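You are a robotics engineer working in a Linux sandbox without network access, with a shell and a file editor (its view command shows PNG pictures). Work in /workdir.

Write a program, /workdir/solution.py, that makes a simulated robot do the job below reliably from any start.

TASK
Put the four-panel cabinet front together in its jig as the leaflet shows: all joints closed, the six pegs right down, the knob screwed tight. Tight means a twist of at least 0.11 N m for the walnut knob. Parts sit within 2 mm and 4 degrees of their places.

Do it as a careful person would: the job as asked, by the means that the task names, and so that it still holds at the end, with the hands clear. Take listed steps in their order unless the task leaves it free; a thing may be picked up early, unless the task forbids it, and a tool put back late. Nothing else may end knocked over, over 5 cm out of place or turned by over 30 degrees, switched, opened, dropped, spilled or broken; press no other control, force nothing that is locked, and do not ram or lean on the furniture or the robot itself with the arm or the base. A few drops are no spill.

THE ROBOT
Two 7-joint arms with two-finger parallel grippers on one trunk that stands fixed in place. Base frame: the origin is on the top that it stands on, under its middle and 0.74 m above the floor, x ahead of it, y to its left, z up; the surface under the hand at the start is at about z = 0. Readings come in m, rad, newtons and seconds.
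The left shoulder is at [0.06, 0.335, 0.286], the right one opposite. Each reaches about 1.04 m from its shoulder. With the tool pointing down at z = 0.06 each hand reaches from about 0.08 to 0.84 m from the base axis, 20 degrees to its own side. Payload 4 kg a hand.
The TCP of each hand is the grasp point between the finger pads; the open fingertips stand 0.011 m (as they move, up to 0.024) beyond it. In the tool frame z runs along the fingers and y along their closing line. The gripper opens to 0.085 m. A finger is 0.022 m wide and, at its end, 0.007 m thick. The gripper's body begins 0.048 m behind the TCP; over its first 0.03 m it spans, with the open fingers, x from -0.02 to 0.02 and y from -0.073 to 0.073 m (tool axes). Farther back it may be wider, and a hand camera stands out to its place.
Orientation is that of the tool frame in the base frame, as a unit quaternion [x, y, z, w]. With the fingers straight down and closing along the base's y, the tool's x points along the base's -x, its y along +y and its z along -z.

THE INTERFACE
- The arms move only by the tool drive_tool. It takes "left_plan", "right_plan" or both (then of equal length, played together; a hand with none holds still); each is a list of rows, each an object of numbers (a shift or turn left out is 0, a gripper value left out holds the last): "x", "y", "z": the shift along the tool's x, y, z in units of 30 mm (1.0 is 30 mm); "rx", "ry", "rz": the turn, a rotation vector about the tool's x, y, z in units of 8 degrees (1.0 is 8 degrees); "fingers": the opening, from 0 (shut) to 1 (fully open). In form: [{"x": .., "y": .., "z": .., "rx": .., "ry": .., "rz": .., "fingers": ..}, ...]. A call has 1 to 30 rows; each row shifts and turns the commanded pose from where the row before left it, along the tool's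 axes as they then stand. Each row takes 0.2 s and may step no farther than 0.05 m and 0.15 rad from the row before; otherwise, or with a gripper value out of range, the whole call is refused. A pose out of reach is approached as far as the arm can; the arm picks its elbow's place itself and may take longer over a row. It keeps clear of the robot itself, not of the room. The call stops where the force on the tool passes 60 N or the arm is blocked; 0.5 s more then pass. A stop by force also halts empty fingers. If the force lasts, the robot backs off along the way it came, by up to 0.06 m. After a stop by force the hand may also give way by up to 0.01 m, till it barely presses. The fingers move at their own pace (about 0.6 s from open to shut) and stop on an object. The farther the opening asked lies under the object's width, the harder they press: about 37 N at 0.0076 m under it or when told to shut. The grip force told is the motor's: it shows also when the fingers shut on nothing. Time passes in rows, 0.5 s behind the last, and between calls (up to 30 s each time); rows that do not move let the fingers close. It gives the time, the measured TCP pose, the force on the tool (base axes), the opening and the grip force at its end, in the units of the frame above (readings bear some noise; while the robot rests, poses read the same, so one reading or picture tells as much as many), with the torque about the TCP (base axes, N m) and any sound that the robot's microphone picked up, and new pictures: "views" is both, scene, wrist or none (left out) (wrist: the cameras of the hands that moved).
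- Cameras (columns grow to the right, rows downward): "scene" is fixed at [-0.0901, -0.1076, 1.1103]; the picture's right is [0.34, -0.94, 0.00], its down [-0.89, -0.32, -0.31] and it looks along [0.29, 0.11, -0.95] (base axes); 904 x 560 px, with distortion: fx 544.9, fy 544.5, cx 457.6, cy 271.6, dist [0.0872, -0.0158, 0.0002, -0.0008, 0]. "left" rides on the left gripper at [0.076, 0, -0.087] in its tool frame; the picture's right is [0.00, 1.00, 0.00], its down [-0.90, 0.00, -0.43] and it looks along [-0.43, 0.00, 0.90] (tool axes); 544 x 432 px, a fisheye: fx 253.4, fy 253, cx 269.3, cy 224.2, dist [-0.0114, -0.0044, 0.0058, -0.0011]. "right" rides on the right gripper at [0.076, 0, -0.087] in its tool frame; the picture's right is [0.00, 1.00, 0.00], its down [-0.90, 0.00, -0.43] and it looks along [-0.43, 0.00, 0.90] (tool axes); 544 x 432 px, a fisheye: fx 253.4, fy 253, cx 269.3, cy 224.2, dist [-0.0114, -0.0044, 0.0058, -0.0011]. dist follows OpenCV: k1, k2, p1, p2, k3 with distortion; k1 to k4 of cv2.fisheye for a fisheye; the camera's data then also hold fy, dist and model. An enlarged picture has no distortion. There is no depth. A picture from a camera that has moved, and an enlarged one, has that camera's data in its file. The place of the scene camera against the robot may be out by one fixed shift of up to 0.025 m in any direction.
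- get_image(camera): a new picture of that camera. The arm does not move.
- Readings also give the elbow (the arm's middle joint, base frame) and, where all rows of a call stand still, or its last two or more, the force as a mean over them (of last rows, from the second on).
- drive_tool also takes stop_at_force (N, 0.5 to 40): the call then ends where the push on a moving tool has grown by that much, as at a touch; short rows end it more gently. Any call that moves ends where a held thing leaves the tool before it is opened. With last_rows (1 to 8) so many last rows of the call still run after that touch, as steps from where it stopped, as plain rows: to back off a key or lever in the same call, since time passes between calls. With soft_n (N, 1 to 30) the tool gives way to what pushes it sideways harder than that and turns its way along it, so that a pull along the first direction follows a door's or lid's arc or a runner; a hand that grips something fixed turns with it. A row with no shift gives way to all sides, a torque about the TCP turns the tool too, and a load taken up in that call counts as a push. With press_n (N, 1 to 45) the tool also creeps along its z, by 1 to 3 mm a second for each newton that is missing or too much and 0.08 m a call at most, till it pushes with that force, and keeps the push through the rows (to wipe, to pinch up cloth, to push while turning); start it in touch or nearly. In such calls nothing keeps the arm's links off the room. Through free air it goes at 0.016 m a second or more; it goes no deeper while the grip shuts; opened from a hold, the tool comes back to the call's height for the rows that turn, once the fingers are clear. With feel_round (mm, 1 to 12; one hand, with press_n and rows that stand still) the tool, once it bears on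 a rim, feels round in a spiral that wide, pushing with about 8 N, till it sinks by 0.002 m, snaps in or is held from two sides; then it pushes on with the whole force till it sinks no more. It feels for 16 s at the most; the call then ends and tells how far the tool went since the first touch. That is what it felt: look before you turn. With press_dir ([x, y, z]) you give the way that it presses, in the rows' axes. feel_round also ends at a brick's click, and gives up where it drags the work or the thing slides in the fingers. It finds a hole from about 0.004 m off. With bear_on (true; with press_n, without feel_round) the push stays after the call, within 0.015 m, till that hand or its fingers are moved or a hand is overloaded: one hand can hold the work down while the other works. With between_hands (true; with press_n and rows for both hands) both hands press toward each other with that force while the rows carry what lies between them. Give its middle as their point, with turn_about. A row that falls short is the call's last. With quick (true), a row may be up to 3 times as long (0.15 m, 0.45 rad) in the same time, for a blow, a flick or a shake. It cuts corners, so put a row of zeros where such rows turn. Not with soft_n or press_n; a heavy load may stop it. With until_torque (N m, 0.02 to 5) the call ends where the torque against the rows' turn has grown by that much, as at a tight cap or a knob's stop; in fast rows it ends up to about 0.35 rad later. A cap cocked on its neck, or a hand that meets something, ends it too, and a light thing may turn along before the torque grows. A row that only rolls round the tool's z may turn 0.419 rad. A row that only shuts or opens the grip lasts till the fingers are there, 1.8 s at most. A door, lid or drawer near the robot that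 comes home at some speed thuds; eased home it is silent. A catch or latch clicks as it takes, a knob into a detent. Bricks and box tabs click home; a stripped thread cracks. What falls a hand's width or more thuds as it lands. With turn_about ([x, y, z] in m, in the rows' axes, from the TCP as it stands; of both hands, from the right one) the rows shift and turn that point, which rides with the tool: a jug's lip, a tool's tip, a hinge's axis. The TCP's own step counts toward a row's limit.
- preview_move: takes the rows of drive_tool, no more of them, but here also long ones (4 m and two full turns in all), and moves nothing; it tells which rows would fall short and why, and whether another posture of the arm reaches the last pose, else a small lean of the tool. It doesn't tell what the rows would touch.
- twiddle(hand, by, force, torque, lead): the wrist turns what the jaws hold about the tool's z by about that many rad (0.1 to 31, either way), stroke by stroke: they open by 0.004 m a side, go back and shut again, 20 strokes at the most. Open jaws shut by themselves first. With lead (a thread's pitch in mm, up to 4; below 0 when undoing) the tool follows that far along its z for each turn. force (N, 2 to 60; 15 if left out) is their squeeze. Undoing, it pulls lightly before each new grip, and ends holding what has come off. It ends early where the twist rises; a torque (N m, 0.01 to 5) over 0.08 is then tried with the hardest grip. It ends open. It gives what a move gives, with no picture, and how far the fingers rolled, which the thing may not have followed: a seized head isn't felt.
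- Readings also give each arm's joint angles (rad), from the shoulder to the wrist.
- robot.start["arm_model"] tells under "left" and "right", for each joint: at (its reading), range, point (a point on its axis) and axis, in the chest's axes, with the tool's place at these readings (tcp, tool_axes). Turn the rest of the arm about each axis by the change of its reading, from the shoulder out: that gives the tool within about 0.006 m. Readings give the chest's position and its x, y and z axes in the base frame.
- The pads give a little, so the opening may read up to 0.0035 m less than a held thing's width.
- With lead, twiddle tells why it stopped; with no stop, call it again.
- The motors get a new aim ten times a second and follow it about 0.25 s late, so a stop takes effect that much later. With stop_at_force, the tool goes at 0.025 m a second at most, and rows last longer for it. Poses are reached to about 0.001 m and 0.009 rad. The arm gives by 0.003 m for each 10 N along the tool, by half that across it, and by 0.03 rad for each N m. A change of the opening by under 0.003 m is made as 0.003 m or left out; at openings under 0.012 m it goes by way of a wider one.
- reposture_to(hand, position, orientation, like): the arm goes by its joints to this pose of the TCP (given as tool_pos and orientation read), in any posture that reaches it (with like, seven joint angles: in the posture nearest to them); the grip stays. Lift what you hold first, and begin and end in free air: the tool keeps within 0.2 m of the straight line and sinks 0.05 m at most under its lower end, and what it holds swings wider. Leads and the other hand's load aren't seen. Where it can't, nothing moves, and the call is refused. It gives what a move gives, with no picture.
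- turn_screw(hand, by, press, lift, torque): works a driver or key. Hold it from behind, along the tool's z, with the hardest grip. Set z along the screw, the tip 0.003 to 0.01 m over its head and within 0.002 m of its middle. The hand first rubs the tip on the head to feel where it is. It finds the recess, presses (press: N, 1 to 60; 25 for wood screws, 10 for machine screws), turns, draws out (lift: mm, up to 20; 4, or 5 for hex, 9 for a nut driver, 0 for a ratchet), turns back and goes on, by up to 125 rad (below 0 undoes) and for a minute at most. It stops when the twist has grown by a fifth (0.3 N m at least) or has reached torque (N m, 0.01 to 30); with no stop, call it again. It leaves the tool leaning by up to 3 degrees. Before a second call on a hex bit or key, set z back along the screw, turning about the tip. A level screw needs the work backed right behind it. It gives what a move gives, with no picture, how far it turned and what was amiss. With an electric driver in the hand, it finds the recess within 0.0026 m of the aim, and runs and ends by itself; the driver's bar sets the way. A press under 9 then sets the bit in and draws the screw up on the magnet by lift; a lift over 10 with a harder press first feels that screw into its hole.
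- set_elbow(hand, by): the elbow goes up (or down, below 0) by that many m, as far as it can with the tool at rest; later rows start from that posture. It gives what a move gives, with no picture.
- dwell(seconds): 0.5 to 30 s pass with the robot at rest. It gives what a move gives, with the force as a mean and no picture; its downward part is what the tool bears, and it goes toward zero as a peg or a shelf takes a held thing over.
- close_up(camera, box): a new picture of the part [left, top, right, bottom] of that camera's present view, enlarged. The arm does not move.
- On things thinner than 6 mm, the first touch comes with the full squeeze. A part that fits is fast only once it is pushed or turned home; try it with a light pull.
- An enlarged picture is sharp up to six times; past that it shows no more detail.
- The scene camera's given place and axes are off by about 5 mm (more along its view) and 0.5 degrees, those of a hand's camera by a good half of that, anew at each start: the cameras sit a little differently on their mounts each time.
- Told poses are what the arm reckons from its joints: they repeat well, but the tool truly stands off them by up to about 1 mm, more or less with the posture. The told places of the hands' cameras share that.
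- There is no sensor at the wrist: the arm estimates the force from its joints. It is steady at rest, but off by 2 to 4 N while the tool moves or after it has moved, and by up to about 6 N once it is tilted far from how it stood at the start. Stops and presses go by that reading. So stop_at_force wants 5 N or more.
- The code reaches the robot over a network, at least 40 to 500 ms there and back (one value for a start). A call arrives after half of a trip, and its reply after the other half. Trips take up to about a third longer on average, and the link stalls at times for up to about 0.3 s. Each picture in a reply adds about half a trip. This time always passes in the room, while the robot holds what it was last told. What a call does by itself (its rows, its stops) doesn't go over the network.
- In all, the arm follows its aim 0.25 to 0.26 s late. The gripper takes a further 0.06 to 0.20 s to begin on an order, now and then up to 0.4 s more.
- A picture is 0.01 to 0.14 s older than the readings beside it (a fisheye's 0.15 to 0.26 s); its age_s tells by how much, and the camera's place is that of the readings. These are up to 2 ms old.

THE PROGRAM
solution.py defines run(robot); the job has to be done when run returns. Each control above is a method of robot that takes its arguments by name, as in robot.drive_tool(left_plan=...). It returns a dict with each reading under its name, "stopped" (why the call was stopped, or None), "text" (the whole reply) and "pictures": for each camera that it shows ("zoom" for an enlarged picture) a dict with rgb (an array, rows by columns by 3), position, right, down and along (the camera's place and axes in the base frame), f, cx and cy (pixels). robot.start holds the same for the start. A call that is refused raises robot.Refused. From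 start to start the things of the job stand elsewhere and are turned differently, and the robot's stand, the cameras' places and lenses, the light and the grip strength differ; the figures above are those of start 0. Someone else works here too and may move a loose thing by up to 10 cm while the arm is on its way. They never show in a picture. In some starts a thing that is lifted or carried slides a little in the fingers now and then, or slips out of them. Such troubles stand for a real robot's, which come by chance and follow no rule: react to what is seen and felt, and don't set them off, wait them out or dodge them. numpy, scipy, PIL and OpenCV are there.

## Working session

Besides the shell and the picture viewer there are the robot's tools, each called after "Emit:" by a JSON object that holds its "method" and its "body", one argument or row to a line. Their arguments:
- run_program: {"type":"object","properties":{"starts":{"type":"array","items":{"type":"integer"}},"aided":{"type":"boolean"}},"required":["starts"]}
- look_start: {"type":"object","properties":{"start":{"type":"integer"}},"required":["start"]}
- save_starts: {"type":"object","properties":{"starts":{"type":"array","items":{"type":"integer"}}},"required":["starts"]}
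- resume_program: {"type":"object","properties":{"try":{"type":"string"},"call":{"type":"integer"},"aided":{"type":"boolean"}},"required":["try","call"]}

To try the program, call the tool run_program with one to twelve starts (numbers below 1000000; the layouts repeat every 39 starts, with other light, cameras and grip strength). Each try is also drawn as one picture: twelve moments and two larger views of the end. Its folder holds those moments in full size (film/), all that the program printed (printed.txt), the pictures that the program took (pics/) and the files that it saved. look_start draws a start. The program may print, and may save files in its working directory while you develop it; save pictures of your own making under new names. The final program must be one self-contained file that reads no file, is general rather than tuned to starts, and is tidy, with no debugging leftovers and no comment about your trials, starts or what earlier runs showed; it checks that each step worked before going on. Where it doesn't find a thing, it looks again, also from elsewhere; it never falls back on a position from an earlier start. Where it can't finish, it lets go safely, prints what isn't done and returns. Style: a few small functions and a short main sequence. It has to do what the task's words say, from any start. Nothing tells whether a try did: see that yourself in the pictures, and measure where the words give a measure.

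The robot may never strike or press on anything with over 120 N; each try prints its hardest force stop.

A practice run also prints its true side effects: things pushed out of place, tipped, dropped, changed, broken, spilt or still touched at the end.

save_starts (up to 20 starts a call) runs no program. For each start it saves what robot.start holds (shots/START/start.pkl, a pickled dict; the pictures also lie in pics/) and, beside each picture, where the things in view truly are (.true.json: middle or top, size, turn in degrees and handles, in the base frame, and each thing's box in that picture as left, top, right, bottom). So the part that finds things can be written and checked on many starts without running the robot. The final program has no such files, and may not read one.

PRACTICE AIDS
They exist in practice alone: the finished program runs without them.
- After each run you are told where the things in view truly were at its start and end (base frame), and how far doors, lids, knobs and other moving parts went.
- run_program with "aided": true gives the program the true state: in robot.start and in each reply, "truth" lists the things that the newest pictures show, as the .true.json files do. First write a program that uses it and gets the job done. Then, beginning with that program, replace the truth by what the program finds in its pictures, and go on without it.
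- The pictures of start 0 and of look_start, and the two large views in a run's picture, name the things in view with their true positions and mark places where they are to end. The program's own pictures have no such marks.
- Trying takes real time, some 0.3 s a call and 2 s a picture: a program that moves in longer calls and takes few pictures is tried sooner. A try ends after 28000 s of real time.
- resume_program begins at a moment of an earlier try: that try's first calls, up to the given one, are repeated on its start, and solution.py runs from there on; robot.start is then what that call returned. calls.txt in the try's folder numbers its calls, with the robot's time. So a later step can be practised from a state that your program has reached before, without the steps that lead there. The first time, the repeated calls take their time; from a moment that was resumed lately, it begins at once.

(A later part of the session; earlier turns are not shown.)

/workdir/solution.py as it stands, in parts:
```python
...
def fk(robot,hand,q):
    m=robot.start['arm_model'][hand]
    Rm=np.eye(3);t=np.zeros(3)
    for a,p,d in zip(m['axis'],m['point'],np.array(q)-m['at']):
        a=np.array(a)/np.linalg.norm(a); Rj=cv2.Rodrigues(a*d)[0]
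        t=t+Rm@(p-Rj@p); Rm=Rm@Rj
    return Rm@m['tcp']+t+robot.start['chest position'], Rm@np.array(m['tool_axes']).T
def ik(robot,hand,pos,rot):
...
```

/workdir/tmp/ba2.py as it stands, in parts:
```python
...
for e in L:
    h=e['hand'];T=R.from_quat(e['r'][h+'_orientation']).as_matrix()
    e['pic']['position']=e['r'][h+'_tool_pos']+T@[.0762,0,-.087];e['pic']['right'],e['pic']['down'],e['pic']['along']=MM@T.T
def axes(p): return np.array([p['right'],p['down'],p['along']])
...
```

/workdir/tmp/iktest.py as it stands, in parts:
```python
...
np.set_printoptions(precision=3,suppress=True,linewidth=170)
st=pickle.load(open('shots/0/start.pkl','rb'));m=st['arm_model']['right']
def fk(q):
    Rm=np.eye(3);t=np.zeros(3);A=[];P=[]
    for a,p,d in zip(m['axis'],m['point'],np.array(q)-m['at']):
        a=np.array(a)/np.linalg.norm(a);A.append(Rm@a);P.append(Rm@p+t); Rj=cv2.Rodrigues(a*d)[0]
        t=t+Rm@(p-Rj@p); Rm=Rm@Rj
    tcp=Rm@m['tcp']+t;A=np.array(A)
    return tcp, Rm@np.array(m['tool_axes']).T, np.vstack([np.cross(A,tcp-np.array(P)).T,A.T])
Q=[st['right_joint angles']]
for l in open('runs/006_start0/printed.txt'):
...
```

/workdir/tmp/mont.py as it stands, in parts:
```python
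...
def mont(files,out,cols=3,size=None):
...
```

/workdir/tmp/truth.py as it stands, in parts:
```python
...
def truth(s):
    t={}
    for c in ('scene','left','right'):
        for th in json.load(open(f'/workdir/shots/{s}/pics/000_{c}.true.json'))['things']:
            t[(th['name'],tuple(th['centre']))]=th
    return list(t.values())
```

```bash
mkdir -p /workdir/src && cd /workdir && cat > src/a_motion.py <<'E'
"""Puts the four-panel cabinet front together in its jig.

Lengths are in millimetres, turns of poses in degrees, joint angles in radians, poses are 4 x 4 matrices.
A part's frame lies on its underside, with x along it and y towards its grooved side.
The jig's frame lies on the bench amid its four screws, with x towards the fence.
"""
import itertools
from dataclasses import dataclass, field

import cv2
import numpy as np
from numpy.linalg import inv, norm
from scipy.optimize import least_squares
from scipy.spatial.transform import Rotation


class Trouble(Exception):
    """A step could not be done, or did not come out right."""


# ---------------------------------------------------------------- geometry

def pose(x=0., y=0., z=0., yaw=0., tilt=0.):
    """A frame at x, y, z, turned about the vertical and then tilted about its own y axis."""
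    a, b = np.radians([yaw, tilt])
    ca, sa, cb, sb = np.cos(a), np.sin(a), np.cos(b), np.sin(b)
    return np.array([[ca * cb, -sa, ca * sb, x], [sa * cb, ca, sa * sb, y], [-sb, 0, cb, z], [0, 0, 0, 1]])


def rigid(shift, turn):
    """A pose from a shift and a rotation vector."""
    frame = pose(*shift)
    frame[:3, :3] = cv2.Rodrigues(np.array(turn, float))[0]
    return frame


def between(a, b):
    """The shift and the rotation vector that lead from pose a to pose b, in a's axes."""
    return (b[:3, 3] - a[:3, 3]) @ a[:3, :3], cv2.Rodrigues(a[:3, :3].T @ b[:3, :3])[0].ravel()


def carry(frame, points):
    """Points given in a frame, as seen from outside it."""
    return np.asarray(points, float) @ frame[:3, :3].T + frame[:3, 3]


def yaw_of(frame):
    return np.degrees(np.arctan2(-frame[0, 1], frame[1, 1]))


def wrapped(angle, period=360.):
    return (angle + period / 2) % period - period / 2


def straight(start, *stations, step=40.):
    """Poses, one for each row of a move, along straight lines from start through the stations."""
    poses = []
    for a, b in zip((start,) + stations, stations):
        shift, turn = between(a, b)
        count = int(max(norm(shift) / step, norm(turn) / 0.13)) + 1
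        poses += [a @ rigid(shift * i / count, turn * i / count) for i in range(1, count + 1)]
    return poses


def box(frame, x, y, z):
    """A box as (middle frame, half sizes), from its spans in a frame."""
    spans = np.array([x, y, z], float)
    return frame @ pose(*spans.mean(1)), np.ptp(spans, axis=1) / 2


def box_gaps(balls, boxes):
    """The gap between each ball (x, y, z, radius) and the box nearest to it."""
    frames, halves = (np.array(column) for column in zip(*boxes))
    local = np.abs((balls[None, :, :3] - frames[:, None, :3, 3]) @ frames[:, :3, :3])
    return norm(np.maximum(local - halves[:, None], 0), axis=2).min(0) - balls[:, 3]


def ball_gap(a, b):
    """The least gap between two sets of balls."""
    a, b = a[..., :, None, :], b[..., None, :, :]
    return (norm(a[..., :3] - b[..., :3], axis=-1) - a[..., 3] - b[..., 3]).min()


# ---------------------------------------------------------------- one arm

def finger_reach(opening):
    """How far the fingertips stand beyond the TCP; the fingers swing on links of 57 mm."""
    return np.sqrt(57 ** 2 - ((opening - 13) / 2) ** 2) - 33


def hand_balls(opening):
    """Balls that cover fingers, gripper, cameras and wrist, in the tool frame."""
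    tip, y = finger_reach(opening), opening / 2
    finger = [(x, y + 4, tip - back, 4) for x in (-7.5, 0, 7.5) for back in (4, 12, 20)]
    finger += [(0, y + 7, tip - 36, 12), (0, y + 10, tip - 52, 17), (0, 30 + y / 2, -63, 23)]
    palm = [(0, 0, -72, 28), (78, 0, -105, 28), (52, -25, -168, 32), (52, 25, -168, 32)]
    wrist = [(0, 0, -back, 43) for back in (110, 160, 210, 260)]
    return np.array(finger + [(x, -y, z, r) for x, y, z, r in finger] + palm + wrist, float)


class Arm:
    """One arm's kinematics, its commanded pose and its latest readings."""

    MARGINS = np.array([.15, .15, .15, .05, .15, .12, .15])
    LINK_BALLS = [(1, 0, 60), (1, 80, 52), (2, 170, 48), (2, 260, 48), (2, 340, 50), (3, 420, 60),
                  (3, 500, 48), (4, 580, 44), (4, 660, 44), (5, 735, 52)]

    def __init__(self, robot, name):
        self.robot, self.name, self.side = robot, name, 1 if name == 'left' else -1
        model = robot.start['arm_model'][name]
        chest = pose(*np.multiply(robot.start['chest position'], 1000))
        chest[:3, :3] = np.transpose(robot.start['chest axes'])
        tool = pose(*np.multiply(model['tcp'], 1000))
        tool[:3, :3] = Rotation.from_matrix(np.transpose(model['tool_axes'])).as_matrix()
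        self.set_axes(model['axis'] @ chest[:3, :3].T, carry(chest, np.multiply(model['point'], 1000)))
        upright = self.frames(-np.array(model['at']))
        self.set_axes(*self.moved_axes(upright))
        self.tool_upright = upright[-1] @ chest @ tool
        self.limits = np.array(model['range']) + self.MARGINS[:, None] * [1, -1]
        self.shoulder = np.r_[self.points[0, :2], self.points[1, 2]]
        self.column = np.array([(*self.shoulder[:2], z, 48) for z in np.arange(0, 260, 30)])
        self.read(robot.start)
        self.aim, self.load = self.measured, np.empty((0, 4))

    def set_axes(self, axes, points):
        self.axes, self.points = axes / norm(axes, axis=1, keepdims=True), points
        self.twists = np.zeros((7, 4, 4))
        self.twists[:, :3, :3] = np.cross(np.eye(3), self.axes[:, None])
        self.twists[:, :3, 3] = np.cross(points, self.axes)

    def moved_axes(self, frames):
        turns = frames[:, :3, :3]
        return (turns @ self.axes[..., None])[..., 0], (turns @ self.points[..., None])[..., 0] + frames[:, :3, 3]

    def frames(self, joints):
        """How far each link has moved from where it is when the arm stands upright."""
        q = joints[:, None, None]
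        steps = np.eye(4) + np.sin(q) * self.twists + (1 - np.cos(q)) * (self.twists @ self.twists)
        return np.array(list(itertools.accumulate(steps, np.matmul)))

    def tool(self, joints):
        return self.frames(joints)[-1] @ self.tool_upright

    def balls(self, joints, opening):
        """Balls round the links, then round the hand."""
        frames = self.frames(joints)
        links = [(*carry(frames[i], self.shoulder + [0, 0, up]), r) for i, up, r in self.LINK_BALLS]
        hand = hand_balls(opening)
        return np.vstack([links, np.c_[carry(frames[-1] @ self.tool_upright, hand[:, :3]), hand[:, 3]]])

    def solve(self, joints, target):
        """The posture that the least joint motion leads to at the target, or None."""
        for _ in range(8):
            frames = self.frames(joints)
            tool = frames[-1] @ self.tool_upright
            shift, turn = between(tool, target)
            if norm(shift) < .5 and norm(turn) < .003:
                inside = np.all((self.limits[:, 0] < joints) & (joints < self.limits[:, 1]))
                return joints if inside else None
            axes, points = self.moved_axes(frames)
            jacobian = np.c_[np.cross(axes, tool[:3, 3] - points) / 1000, axes]
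            error = np.r_[tool[:3, :3] @ shift / 1000, tool[:3, :3] @ turn]
            joints = joints + jacobian @ np.linalg.solve(jacobian.T @ jacobian + 1e-5 * np.eye(6), error)
        return None

    def follow(self, joints, poses):
        """The postures that drive_tool goes through along the poses, or None if it cannot."""
        path = [joints]
        for target in poses:
            path.append(self.solve(path[-1], target))
            if path[-1] is None or np.abs(path[-1] - path[-2]).max() > .45:
                return None
        return path

    def postures(self, target):
        """Postures that reach the target, the one with the highest elbow first."""
        upper, fore, hand = np.diff([*self.points[[1, 3, 5], 2], self.tool_upright[2, 3]])
        line = carry(target, [0, 0, -hand]) - self.shoulder
        bend = (line @ line - upper ** 2 - fore ** 2) / (2 * upper * fore)
        if not np.cos(self.limits[3, 1]) < bend < .97:
            return
        bend, sense = np.arccos(bend), np.sign(self.axes[:, 2])
        for swivel in (0, .5, -.5, 1., -1.):
            x, y, z = fore * np.sin(bend) * np.cos(swivel), fore * np.sin(bend) * np.sin(swivel), upper + fore * np.cos(bend)
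            out = np.sqrt(max(line[:2] @ line[:2] - y * y, 1))
            joints = np.array([np.arctan2(line[1], line[0]) - np.arctan2(y, out),
                               np.arctan2(out, line[2]) - np.arctan2(x, z), swivel, bend, 0, 0, 0])
            joints[[0, 2]] *= sense[[0, 2]]
            rest = self.frames(joints)[3, :3, :3].T @ target[:3, :3] @ self.tool_upright[:3, :3].T
            roll = wrapped(np.arctan2(rest[1, 2], rest[0, 2]), np.pi)
            rest = pose(yaw=-np.degrees(roll))[:3, :3] @ rest
            joints[4:] = roll * sense[4], np.arctan2(rest[0, 2], rest[2, 2]), np.arctan2(rest[1, 0], rest[1, 1]) * sense[6]
            joints = self.solve(joints, target)
            if joints is not None:
                yield joints

    def read(self, reply):
        self.reply = reply
        self.joints = np.array(reply[self.name + '_joint angles'])
        self.opening = 1000 * reply[self.name + '_width']
        self.force = np.array(reply[self.name + '_force'])
        self.measured = pose(*np.multiply(reply[self.name + '_tool_pos'], 1000))
        self.measured[:3, :3] = Rotation.from_quat(reply[self.name + '_orientation']).as_matrix()

    def drive(self, poses, opening=None, **options):
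        """Plays the poses as rows and keeps track of the commanded pose. True if nothing stopped the arm."""
        for first in range(0, len(poses), 30):
            batch, rows = poses[first:first + 30], []
            for a, b in zip([self.aim] + batch, batch):
                shift, turn = between(a, b)
                rows.append(dict(zip(('x', 'y', 'z', 'rx', 'ry', 'rz'), np.r_[shift / 30, np.degrees(turn) / 8].tolist())))
            if opening is not None:
                rows[0]['fingers'] = float(np.clip(opening / 85, 0, 1))
            self.read(self.robot.drive_tool(**{self.name + '_plan': rows}, **options))
            if self.reply['stopped']:
                self.aim = self.measured
                return False
            self.aim = batch[-1]
        return True

    def reposture(self, target, joints):
        try:
            self.read(self.robot.reposture_to(hand=self.name, position=(target[:3, 3] / 1000).tolist(), like=joints.tolist(),
                                              orientation=Rotation.from_matrix(target[:3, :3]).as_quat().tolist()))
        except self.robot.Refused as refusal:
            raise Trouble(f'the {self.name} arm cannot change its posture: {refusal}')
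        self.aim = self.measured if self.reply['stopped'] else target
        return not self.reply['stopped']
E
cat > tmp/t1.py <<'E'
import pickle,time,types
exec(open('src/a_motion.py').read())
np.set_printoptions(precision=3,suppress=True,linewidth=170)
robot=types.SimpleNamespace(start=pickle.load(open('shots/21/start.pkl','rb')))
for n in('left','right'):
    a=Arm(robot,n)
    print(a.axes,a.points,a.tool_upright,between(a.tool(a.joints),a.measured))
    D=pose(tilt=180)
    for T in(pose(400,0,30,90)@D,pose(400,330*a.side,30,180)@D,pose(200,330*a.side,30,90,40)@D,pose(300,330*a.side,30,120,0)@D):
        t=time.time();P=list(a.postures(T));print(time.time()-t,np.array(P))
E
python3 tmp/t1.py
```

```text
[[ 0.  0. -1.]
 [ 0.  1.  0.]
 [ 0.  0.  1.]
 [ 0.  1. -0.]
 [-0.  0.  1.]
 [ 0.  1. -0.]
 [-0.  0.  1.]] [[  60.1    330.     157.4  ]
 [  60.153  335.346  285.7  ]
 [  60.123  341.794  496.106]
 [  60.122  335.408  706.531]
 [  60.196  329.004  914.983]
 [  60.192  328.796 1020.928]
 [  60.16   328.68  1188.328]] [[  -1.      -0.      -0.      60.089]
 [   0.      -1.       0.     328.718]
 [  -0.       0.       1.    1330.428]
 [   0.       0.       0.       1.   ]] (array([ 0.189,  0.013, -0.056]), array([ 0.001, -0.   , -0.001]))
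0.0016226768493652344 [[ 0.767  0.752 -0.     1.756  0.     0.634  0.803]
 [ 1.091  0.796  0.504  1.77  -0.55   0.72   1.28 ]
 [ 0.455  0.824 -0.496  1.742  0.558  0.72   0.325]
 [ 1.366  0.98   1.013  1.781 -1.     0.993  1.638]
 [ 0.205  1.028 -0.986  1.732  1.025  0.989 -0.031]]
0.0011947154998779297 [[-0.004  0.589 -0.     2.208  0.     0.344  0.003]
 [ 0.366  0.629  0.506  2.223 -0.713  0.452  0.716]
 [-0.362  0.658 -0.493  2.195  0.724  0.452 -0.712]
 [ 0.689  0.815  1.02   2.234 -1.113  0.764  1.122]
 [-0.66   0.868 -0.978  2.185  1.15   0.766 -1.121]]
2.574920654296875e-05 []
1.8596649169921875e-05 []
[[ 0.  0.  1.]
 [ 0.  1. -0.]
 [-0.  0. -1.]
 [ 0.  1. -0.]
 [ 0. -0. -1.]
 [ 0.  1. -0.]
 [ 0. -0. -1.]] [[  60.1   -330.     157.4  ]
 [  60.09  -335.371  285.7  ]
 [  60.122 -341.764  496.087]
 [  60.133 -335.339  706.487]
 [  60.171 -329.014  914.93 ]
 [  60.082 -328.88  1020.828]
 [  60.062 -328.639 1188.328]] [[  -1.       0.      -0.      60.011]
 [  -0.      -1.       0.    -328.572]
 [  -0.       0.       1.    1330.328]
 [   0.       0.       0.       1.   ]] (array([ 0.108, -0.18 , -0.077]), array([ 0.001, -0.   ,  0.   ]))
0.0019669532775878906 [[ 0.768  0.753  0.     1.756  0.     0.633 -2.339]
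 [ 0.455  0.824 -0.495  1.742  0.558  0.72  -2.817]
 [ 1.091  0.796  0.504  1.77  -0.55   0.72  -1.861]
 [ 1.367  0.98   1.013  1.781 -1.     0.994 -1.504]]
0.0012359619140625 [[-0.004  0.589 -0.001  2.209  0.001  0.344  0.003]
 [-0.362  0.658 -0.493  2.195  0.725  0.452 -0.712]
 [ 0.366  0.629  0.506  2.223 -0.712  0.452  0.716]
 [-0.66   0.868 -0.978  2.185  1.151  0.766 -1.121]
 [ 0.689  0.815  1.019  2.234 -1.113  0.764  1.122]]
3.147125244140625e-05 []
1.8358230590820312e-05 []
```

```bash
cd /workdir && cat > src/b_world.py <<'E'


# ---------------------------------------------------------------- the things and the room

BOARD = 12.
STILE = [((-138, 138), (-16, 16), (0, 20))]
SHAPES = {
    'stile': STILE,
    'rail': [((-53, 53), (-16, 16), (0, 20)), ((-73, 73), (-9, 9), (6, 14))],
    'muntin': [((-40.8, 40.8), (-11, 11), (0, 20)), ((-46.5, 46.5), (-5, 5), (6, 14))],
    'panel': [((-46.3, 46.3), (-26.25, 26.25), (6.3, 14)), ((-30.5, 30.5), (-11, 11), (0, 19))],
    'knob': [((-14, 14), (-14, 14), (0, 29.5))],
    'peg': [((-4, 4), (-4, 4), (0, 42))],
    'rack': [((-104.5, 104.5), (-20, 20), (0, 24))],
    'jig': [((-86.5, 147), (-157.5, 157.5), (0, BOARD)), ((126, 147), (-157.5, 157.5), (0, 29)),
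            ((101, 126), (138.5, 157.5), (0, 22)), ((101, 126), (-157.5, -138.5), (0, 22)),
            ((6, 47.5), (130.4, 162), (0, 22)), ((6, 47.5), (-162, -130.4), (0, 22))],
}
SCREWS = np.array([(x, y, 12.7) for x in (-76.4, 76.4) for y in (-146.8, 146.8)])
DOWN = pose(tilt=180)


@dataclass(eq=False)
class Part:
    kind: str
    frame: np.ndarray
    name: str = ''

    def boxes(self):
        return [box(self.frame, *spans) for spans in SHAPES[self.kind]]


@dataclass
class Bench:
    """All that is known of the workplace."""
    robot: object
    arms: list
    jig: Part = None
    parts: list = field(default_factory=list)

    def other(self, arm):
        return self.arms[arm is self.arms[0]]

    def room(self):
        """Boxes for the bench top, the trunk, the walls and the leaflet that leans behind the jig."""
        jig, far = self.jig.frame, 2000
        return [box(pose(), (-far, far), (-far, far), (-far, -1)), box(pose(), (-60, 50), (-45, 45), (0, 500)),
                box(pose(), (-150, 80), (-110, 110), (500, 900)), box(jig, (-far, far), (-far, -595), (0, far)),
                box(jig, (425, far), (-far, far), (0, far)),
                box(jig @ pose(207, tilt=42), (0, 200), (-222, 222), (0, 320))]

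    def things(self, but=()):
        return [b for part in [self.jig] + self.parts if part not in but for b in part.boxes()]


def keeps_clear(bench, arm, path, opening, boxes):
    """Whether the arm and its load stay off the boxes, the room and the robot in all postures of a path."""
    other, links = bench.other(arm), len(Arm.LINK_BALLS)
    balls = np.array([np.vstack([arm.balls(q, opening), np.c_[carry(arm.tool(q), arm.load[:, :3]), arm.load[:, 3]]]) for q in path])
    flat = balls.reshape(-1, 4)
    own = np.concatenate([np.tile(arm.column, (len(path), 1, 1)), balls[:, :4]], axis=1)
    return (np.all(box_gaps(flat, bench.room() + boxes) > flat[:, 3] / 4)
            and ball_gap(balls[:, links:], own) > 8 and ball_gap(flat, other.column) > 8
            and ball_gap(flat, other.balls(other.joints, 85)) > 25)


def joint_line(a, b):
    return list(np.linspace(a, b, int(np.abs(b - a).max() / .04) + 2))


def thinned(start, poses):
    """As few of the poses as rows of allowed length need."""
    kept = [start]
    for this, ahead in zip(poses, poses[1:]):
        shift, turn = between(kept[-1], ahead)
        if norm(shift) > 48 or norm(turn) > .145:
            kept.append(this)
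    return kept[1:] + poses[-1:]


OVERHEAD = [box(pose(), (-2000, 2000), (-2000, 2000), (0, 56))]


def routes(bench, arm, start, goal, opening):
    """Clear ways between two postures, each as a list of the postures to go through."""
    def raised(joints, by):
        return next(arm.postures(pose(z=by) @ arm.tool(joints)), None)

    middle = next(arm.postures(pose(330, 130 * arm.side, 260, 180 - 35 * arm.side) @ DOWN))
    for way in ([start, goal], [start, raised(start, 90), raised(goal, 90), goal], [start, middle, goal],
                [start, raised(start, 150), middle, raised(goal, 150), goal]):
        if all(q is not None for q in way) and all(
                keeps_clear(bench, arm, joint_line(a, b)[1::2], opening, OVERHEAD) for a, b in zip(way, way[1:])):
            yield way


def workable(bench, arm, joints, work, opening, boxes):
    """Whether the arm, from this posture, can go straight through the poses of the work."""
    path = arm.follow(joints, straight(arm.tool(joints), *work, step=15))
    return path is not None and keeps_clear(bench, arm, path, opening, boxes)


def travel(bench, arm, target, work=(), boxes=(), opening=None):
    """Takes the hand through free air to the target, in a posture from which the work can follow."""
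    width, boxes = arm.opening if opening is None else opening, list(boxes)
    for goal in arm.postures(target):
        way = workable(bench, arm, goal, work, width, boxes) and next(routes(bench, arm, arm.joints, goal, width), None)
        if not way:
            continue
        poses = thinned(arm.aim, [arm.tool(q) for a, b in zip(way, way[1:]) for q in joint_line(a, b)[1:]] + [target])
        path = arm.follow(arm.joints, poses)
        if (path and abs(path[-1][2] - goal[2]) < 1 and keeps_clear(bench, arm, path[1:], width, OVERHEAD)
                and workable(bench, arm, path[-1], work, width, boxes)):
            arrived = arm.drive(poses, opening)
        else:
            arrived = all(arm.reposture(arm.tool(q), q) for q in way[1:]) and arm.drive([target], opening)
        if not arrived:
            raise Trouble(f'the {arm.name} arm was stopped on its way: {arm.reply["stopped"]}')
        return
    raise Trouble(f'the {arm.name} arm has no clear way')


def rest_pose(bench, arm):
    """High up at the arm's own side, out of the other arm's way."""
    y = 560 if arm.side > 0 else min(bench.jig.frame[1, 3] - 420, -320)
    return pose(380, y, 400, 180 + np.degrees(np.arctan2(y - arm.shoulder[1], 320)), 25) @ DOWN


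def park(bench, arm):
    if norm(between(arm.aim, rest_pose(bench, arm))[0]) > 20:
        travel(bench, arm, rest_pose(bench, arm))
E
cat > src/c_view.py <<'E'


# ---------------------------------------------------------------- pictures

MOUNT = pose(76.2, 0, -87, tilt=-25.47) @ pose(yaw=90)


class View:
    """A hand camera's picture with the pose that it was taken from."""

    def __init__(self, picture, tool, mount, opening=85., blockers=np.empty((0, 4))):
        self.picture, self.tool, self.camera = picture, tool, tool @ mount
        self.opening, self.blockers = opening, blockers

    def pixels(self, points):
        local, lens = carry(inv(self.camera), points), self.picture
        off_axis = np.maximum(norm(local[..., :2], axis=-1, keepdims=True), 1e-9)
        angle = np.arctan2(off_axis, local[..., 2:])
        if lens.get('model') == 'fisheye':
            radius = angle * np.polyval([*lens['dist'][::-1], 1], angle ** 2)
        else:
            radius = np.tan(np.minimum(angle, 1.5))
        return local[..., :2] / off_axis * radius * [lens['f'], lens.get('fy', lens['f'])] + [lens['cx'], lens['cy']]

    def sample(self, points):
        """The colours at a two-dimensional array of points."""
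        return cv2.remap(self.picture['rgb'].astype(np.float32), self.pixels(points).astype(np.float32), None, cv2.INTER_LINEAR)

    def sees(self, points):
        """Which points are in the picture and hidden by neither the hand nor an arm."""
        pixels = self.pixels(points)
        seen = np.all((pixels > 2) & (pixels < np.array(self.picture['rgb'].shape[1::-1]) - 3), axis=-1)
        eye = carry(inv(self.tool), self.camera[:3, 3])
        rays = carry(inv(self.tool), points) - eye
        for x in (14, -12):
            y, z = np.moveaxis(eye[1:] + rays[..., 1:] * np.minimum((x - eye[0]) / np.minimum(rays[..., :1], -1e-6), 1), -1, 0)
            finger = (z < finger_reach(self.opening) + 3) & (np.abs(y) > self.opening / 2 - 3) & (np.abs(y) < self.opening / 2 + 14 + (24 - z) / 2)
            seen &= ~(finger | (z < -16)) | (rays[..., 0] > x - eye[0])
        rays = points - self.camera[:3, 3]
        for *middle, radius in self.blockers - np.r_[self.camera[:3, 3], -5]:
            share = np.clip(rays @ middle / np.sum(rays * rays, axis=-1), 0, 1)
            seen &= norm(rays * share[..., None] - middle, axis=-1) > radius
        return seen


def grid(frame, x, y, z, step):
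    """Points of a level patch in a frame; rows run along its x and columns along its y."""
    xs, ys = (np.arange(low, high + step / 2, step) for low, high in (x, y))
    return carry(frame, np.stack(np.broadcast_arrays(xs[:, None], ys, float(z)), axis=-1))
E
cat > tmp/t2.py <<'E'
import pickle,time,types,sys
for f in 'a_motion b_world c_view'.split(): exec(open(f'src/{f}.py').read())
sys.path.insert(0,'tmp');from mont import mont
ims=[]
for s in (0,3,9,16,21,22):
    robot=types.SimpleNamespace(start=pickle.load(open(f'shots/{s}/start.pkl','rb')))
    arms=[Arm(robot,n) for n in('left','right')]
    G=grid(pose(),(0,760),(-800,700),15,3)
    for a,b in zip(arms,arms[::-1]):
        v=View(robot.start['pictures'][a.name],a.measured,MOUNT,85,np.vstack([a.column,b.column,b.balls(b.joints,85),a.balls(a.joints,85)[:5]]))
        t=time.time();im=v.sample(G);m=v.sees(G);print(time.time()-t)
        im[~m]=im[~m]*.7+[0,0,70]
        ims.append(im[::-1,::-1,::-1].astype(np.uint8))
mont(ims,'tmp/a.jpg',2)
E
python3 tmp/t2.py
```

```text
0.4897167682647705
0.49479079246520996
0.44754576683044434
0.5190205574035645
0.4300093650817871
0.4274899959564209
0.4455573558807373
0.5247890949249268
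0.4248042106628418
0.4309709072113037
0.4508066177368164
0.4381115436553955
```

View /workdir/tmp/a.jpg

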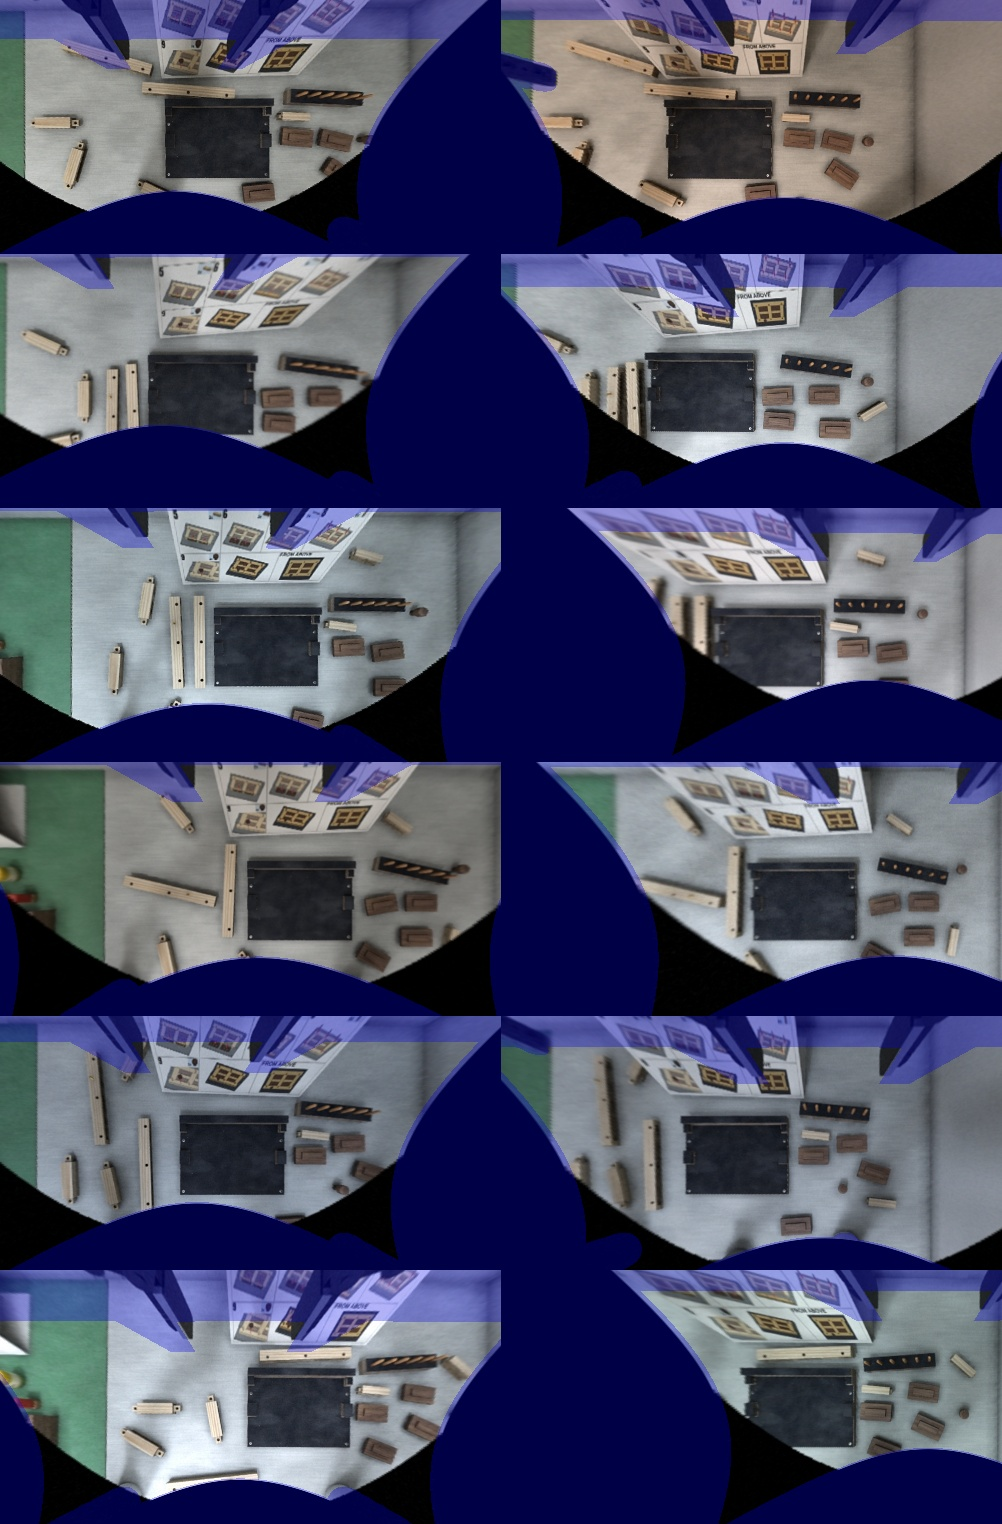

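```bash
cd /workdir && python3 - <<'E'
import pickle,numpy as np
for s in (0,9,22):
  for h in('left','right'):
    p=pickle.load(open(f'shots/{s}/start.pkl','rb'))['pictures'][h]
    g=p['rgb'].astype(float).mean(2);yy,xx=np.mgrid[:432,:544];r=np.hypot(xx-p['cx'],yy-p['cy'])
    print([int(np.percentile(g[(r>a)&(r<a+4)&(yy<200)],80)) for a in range(240,310,5)])
E
cat > src/c_view.py <<'E'


# ---------------------------------------------------------------- pictures

MOUNT = pose(76.2, 0, -87, tilt=-25.47) @ pose(yaw=90)


def in_sight(tool, points, opening, blockers):
    """Which points the camera of a hand at this pose sees, past its own fingers and the blocking balls."""
    rays = carry(inv(tool), points) - MOUNT[:3, 3]
    ranges = norm(rays, axis=-1, keepdims=True)
    right, down, along = np.moveaxis(rays / ranges @ MOUNT[:3, :3], -1, 0)
    seen = (along > .53) & (down > -.72)
    for x, last, inner in ((14, finger_reach(opening) + 3, 3), (-12, finger_reach(opening) + 3, 3), (20, -10, 22), (20, -31, 50)):
        share = (x - MOUNT[0, 3]) / np.minimum(rays[..., 0], -1e-6)
        y, z = np.abs(rays[..., 1] * share) - opening / 2, MOUNT[2, 3] + rays[..., 2] * share
        seen &= ~((share < 1) & (z < last) & (y > -inner) & (y < 26 - z / 2))
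    middles = carry(inv(tool), blockers[:, :3]) - MOUNT[:3, 3]
    along = rays / ranges @ middles.T
    return seen & ~np.any((along > 0) & (along < ranges) & (np.sum(middles ** 2, axis=1) - along ** 2 < (blockers[:, 3] + 4) ** 2), axis=-1)


def blockers_of(bench, arm, joints):
    other = bench.other(arm)
    balls = np.vstack([arm.column, arm.balls(joints, 85)[:6], other.column, other.balls(other.joints, 85)])
    return balls[balls[:, 3] > 10]


class View:
    """A hand camera's picture with the pose that it was taken from."""

    def __init__(self, bench, arm, picture):
        self.picture, self.tool, self.camera = picture, arm.measured, arm.measured @ arm.mount
        self.opening, self.blockers = arm.opening, blockers_of(bench, arm, arm.joints)

    def pixels(self, points):
        return project(self.picture, carry(inv(self.camera), points))

    def sample(self, points):
        """The colours at a two-dimensional array of points."""
        return cv2.remap(self.picture['rgb'].astype(np.float32), self.pixels(points).astype(np.float32), None, cv2.INTER_LINEAR)

    def sees(self, points):
        pixels = self.pixels(points)
        inside = np.all((pixels > 1) & (pixels < np.array(self.picture['rgb'].shape[1::-1]) - 2), axis=-1)
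        return inside & in_sight(self.tool, points, self.opening, self.blockers)


def project(lens, points):
    """The pixels of points given in the camera's frame."""
    off_axis = np.maximum(norm(points[..., :2], axis=-1, keepdims=True), 1e-9)
    angle = np.arctan2(off_axis, points[..., 2:])
    if lens.get('model') == 'fisheye':
        radius = angle * np.polyval([*lens['dist'][::-1], 1], angle ** 2)
    else:
        radius = np.tan(np.minimum(angle, 1.5))
    return points[..., :2] / off_axis * radius * [lens['f'], lens.get('fy', lens['f'])] + [lens['cx'], lens['cy']]


def look(bench, arm, points=None):
    """A new picture: the whole view, or enlarged to the given points."""
    if points is None:
        return View(bench, arm, bench.robot.get_image(camera=arm.name)['pictures'][arm.name])
    lens = bench.robot.start['pictures'][arm.name]
    pixels = project(lens, carry(inv(arm.measured @ arm.mount), points)).reshape(-1, 2)
    size = np.array(lens['rgb'].shape[1::-1])
    low = np.clip(pixels.min(0), 0, size - 40).astype(int)
    high = np.clip(pixels.max(0), low + 40, size).astype(int)
    return View(bench, arm, bench.robot.close_up(camera=arm.name, box=[*low.tolist(), *high.tolist()])['pictures']['zoom'])


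def grid(frame, x, y, z, step):
    """Points of a level patch in a frame; rows run along its x and columns along its y."""
    xs, ys = (np.arange(low, high + step / 2, step) for low, high in (x, y))
    return carry(frame, np.stack(np.broadcast_arrays(xs[:, None], ys, float(z)), axis=-1))
E
sed -i 's/        self.aim, self.load = self.measured, np.empty((0, 4))/        self.aim, self.load, self.mount = self.measured, np.empty((0, 4)), MOUNT/' src/a_motion.py
cat > tmp/t2.py <<'E'
import pickle,time,types,sys
for f in 'a_motion b_world c_view'.split(): exec(open(f'src/{f}.py').read())
sys.path.insert(0,'tmp');from mont import mont
ims=[]
for s in range(39):
    robot=types.SimpleNamespace(start=pickle.load(open(f'shots/{s}/start.pkl','rb')))
    arms=[Arm(robot,n) for n in('left','right')];bench=Bench(robot,arms)
    G=grid(pose(),(0,760),(-800,700),12,4)
    S=0;W=0
    for a in arms:
        v=View(bench,a,robot.start['pictures'][a.name])
        t=time.time();im=v.sample(G);m=v.sees(G)
        w=m/norm(G-v.camera[:3,3],axis=-1)**6
        S=S+im*w[...,None]/np.median(im[m],axis=0)*150;W=W+w
    im=S/(W[...,None]+1e-30)
    ims.append(np.clip(im[::-1,::-1,::-1],0,255).astype(np.uint8))
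print(time.time()-t)
mont(ims,'tmp/a.jpg',5)
E
python3 tmp/t2.py
```

```text
[175, 176, 177, 177, 178, 181, 183, 185, 8, 1, 2, 1, 1, 1]
[161, 161, 162, 166, 167, 167, 169, 172, 19, 1, 1, 1, 1, 1]
[186, 182, 178, 174, 169, 158, 149, 137, 3, 1, 1, 1, 1, 1]
[162, 165, 168, 171, 174, 177, 179, 182, 70, 1, 1, 1, 1, 1]
[215, 214, 214, 207, 200, 175, 170, 175, 48, 2, 2, 2, 2, 2]
[160, 161, 161, 162, 164, 166, 168, 173, 38, 1, 1, 1, 1, 1]
0.04765796661376953
```

View /workdir/tmp/a.jpg

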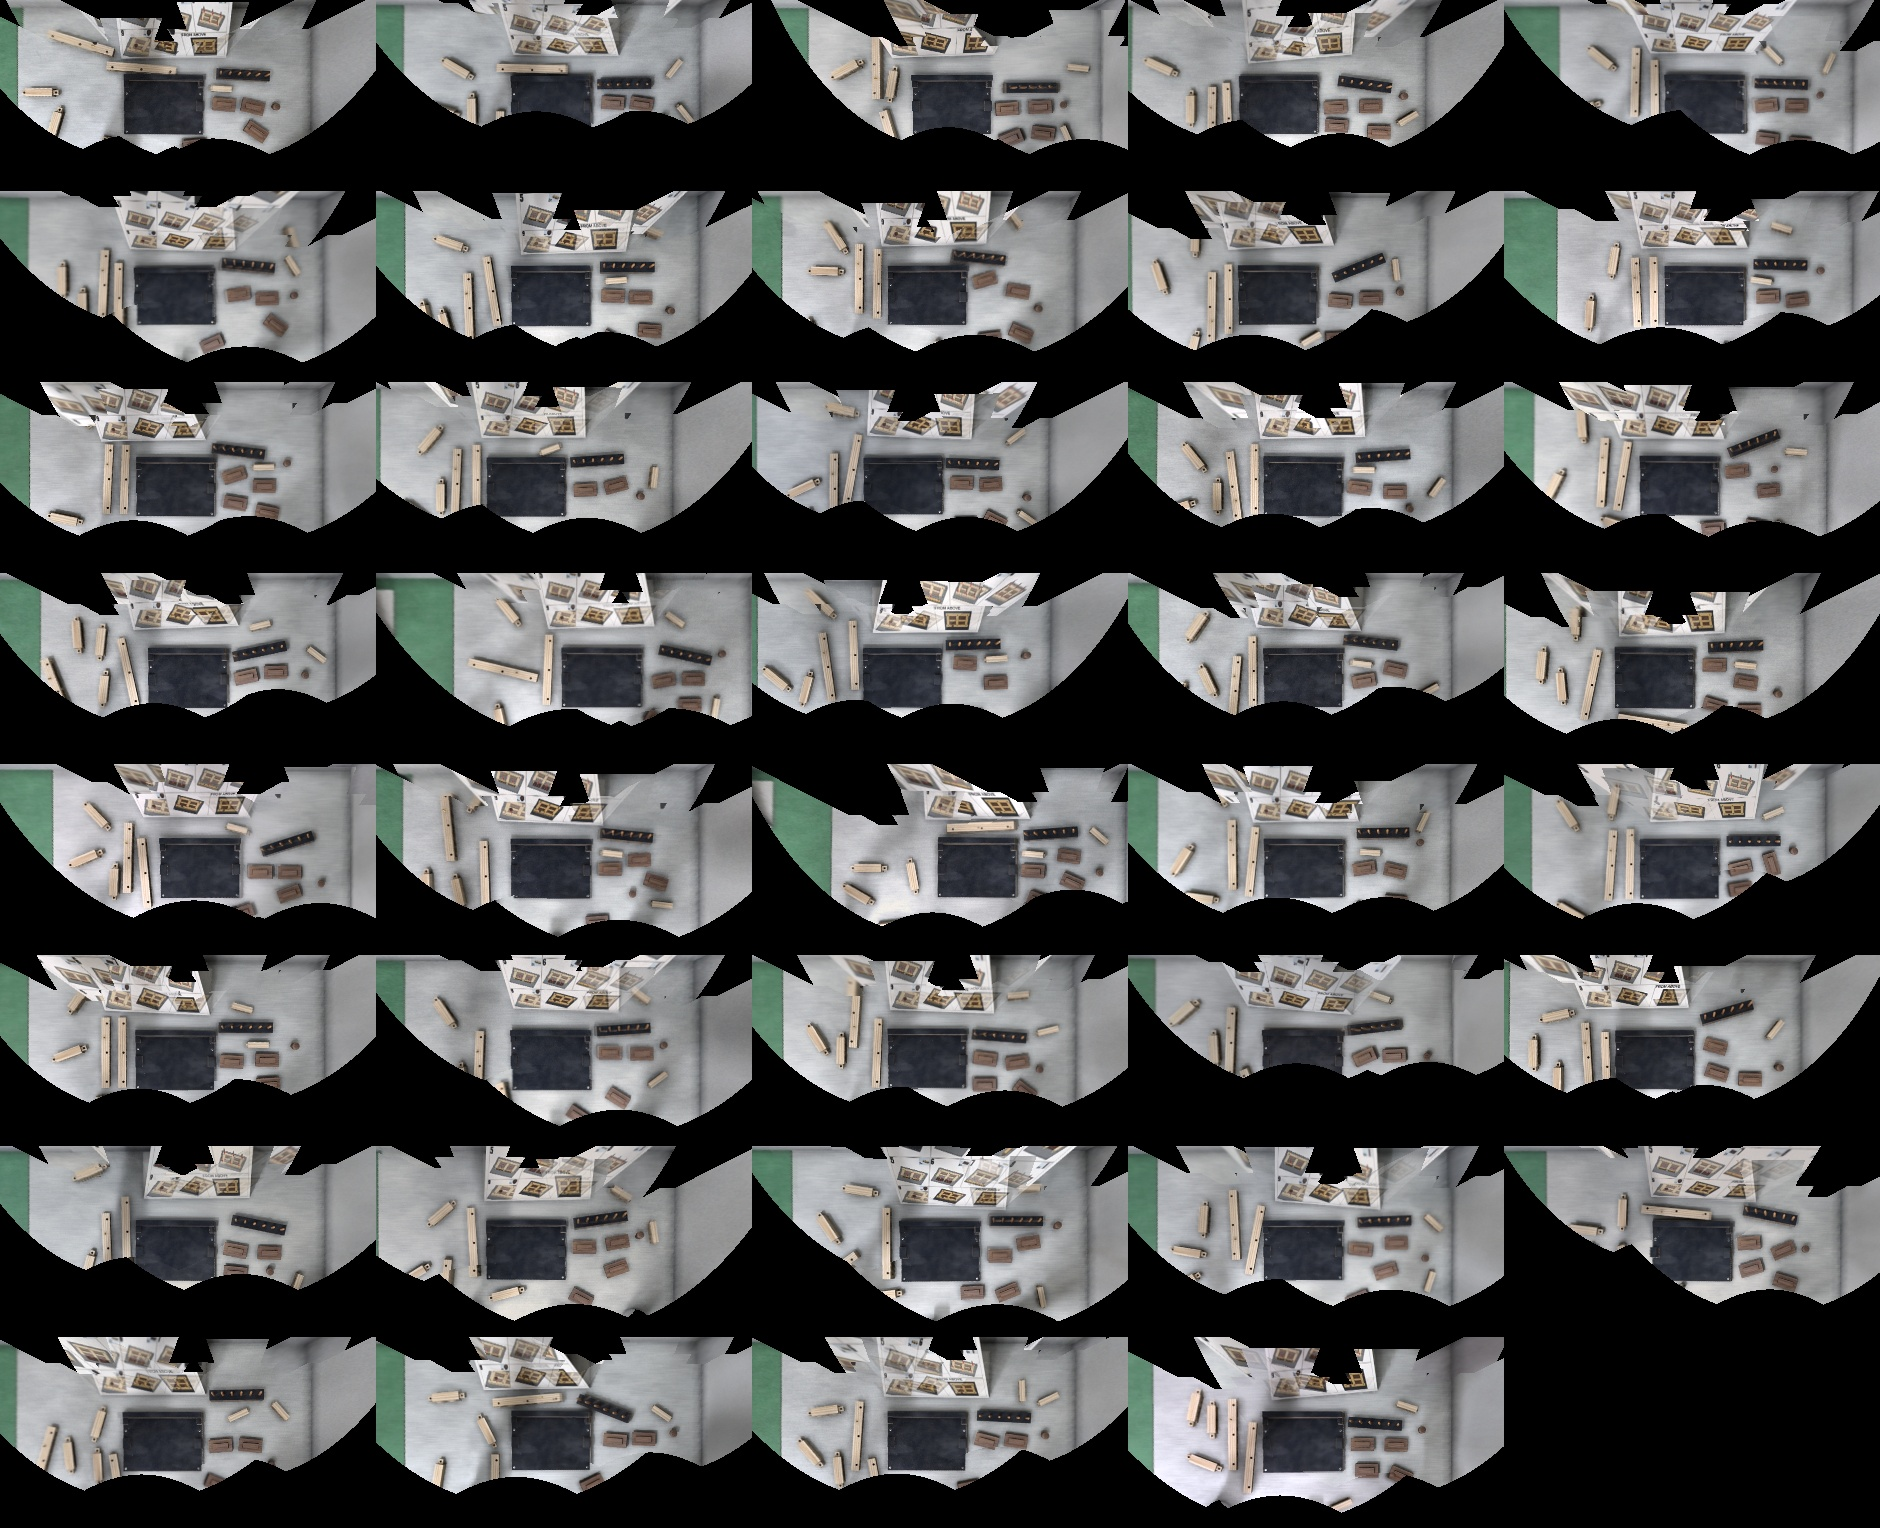

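```bash
cd /workdir && sed -i 's/(along > .53) \& (down > -.72)/(along > .48) \& (down > -.73)/' src/c_view.py && cat > tmp/t3.py <<'E'
import pickle,time,types,sys
for f in 'a_motion b_world c_view'.split(): exec(open(f'src/{f}.py').read())
sys.path.insert(0,'tmp');from mont import mont;from truth import truth
np.set_printoptions(precision=2,suppress=True,linewidth=170)
D={}
ims=[]
for s in range(39):
    robot=types.SimpleNamespace(start=pickle.load(open(f'shots/{s}/start.pkl','rb')))
    arms=[Arm(robot,n) for n in('left','right')];bench=Bench(robot,arms)
    G=grid(pose(),(0,700),(-500,400),12,4)
    for a in arms:
        v=View(bench,a,robot.start['pictures'][a.name])
        im=np.log(v.sample(G)+6);m=v.sees(G)
        def feat(im): return np.stack([im.mean(-1),im[...,0]-im[...,2],im[...,1]-im[...,0]/2-im[...,2]/2],-1)
        F=feat(im);med=np.median(F[m],axis=0);F-=med
        if s<12 and a.name=='right':
            ims.append(np.hstack([np.clip((F[...,k]*sc+o)*m,0,255).astype(np.uint8)[::-1,::-1] for k,sc,o in((0,100,200),(1,300,80),(2,600,128))])[...,None].repeat(3,2))
        D.setdefault('ref',[]).append(med)
        for t in truth(s):
            k={'raised panel':'walnut','draw peg':None}.get(t['name'],'pine')
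            if not k: continue
            P=grid(pose(*np.array(t['centre'][:2])*1000,0,t['yaw']+90*('rail' in t['name'])),(-25,25),(-5,5),19,2)
            if v.sees(P).all(): D.setdefault(k,[]).append(np.median(feat(np.log(v.sample(P)+6)).reshape(-1,3),axis=0)-med)
for k,d in D.items(): print(k,len(d),np.percentile(d,[0,2,10,50,90,98,100],axis=0).T)
mont(ims,'tmp/a.jpg',2)
E
python3 tmp/t3.py
```

```text
ref 78 [[ 4.67  4.72  4.79  4.95  5.1   5.21  5.29]
 [-0.27 -0.19 -0.16 -0.07  0.03  0.13  0.2 ]
 [-0.03 -0.02 -0.01  0.01  0.02  0.03  0.04]]
pine 305 [[-0.2  -0.1   0.01  0.18  0.29  0.34  0.41]
 [ 0.05  0.16  0.21  0.23  0.27  0.3   0.32]
 [-0.    0.01  0.01  0.01  0.02  0.02  0.03]]
walnut 184 [[-0.75 -0.66 -0.51 -0.39 -0.26 -0.2  -0.12]
 [ 0.22  0.25  0.28  0.35  0.38  0.39  0.4 ]
 [-0.05 -0.05 -0.05 -0.04 -0.03 -0.03 -0.03]]
```

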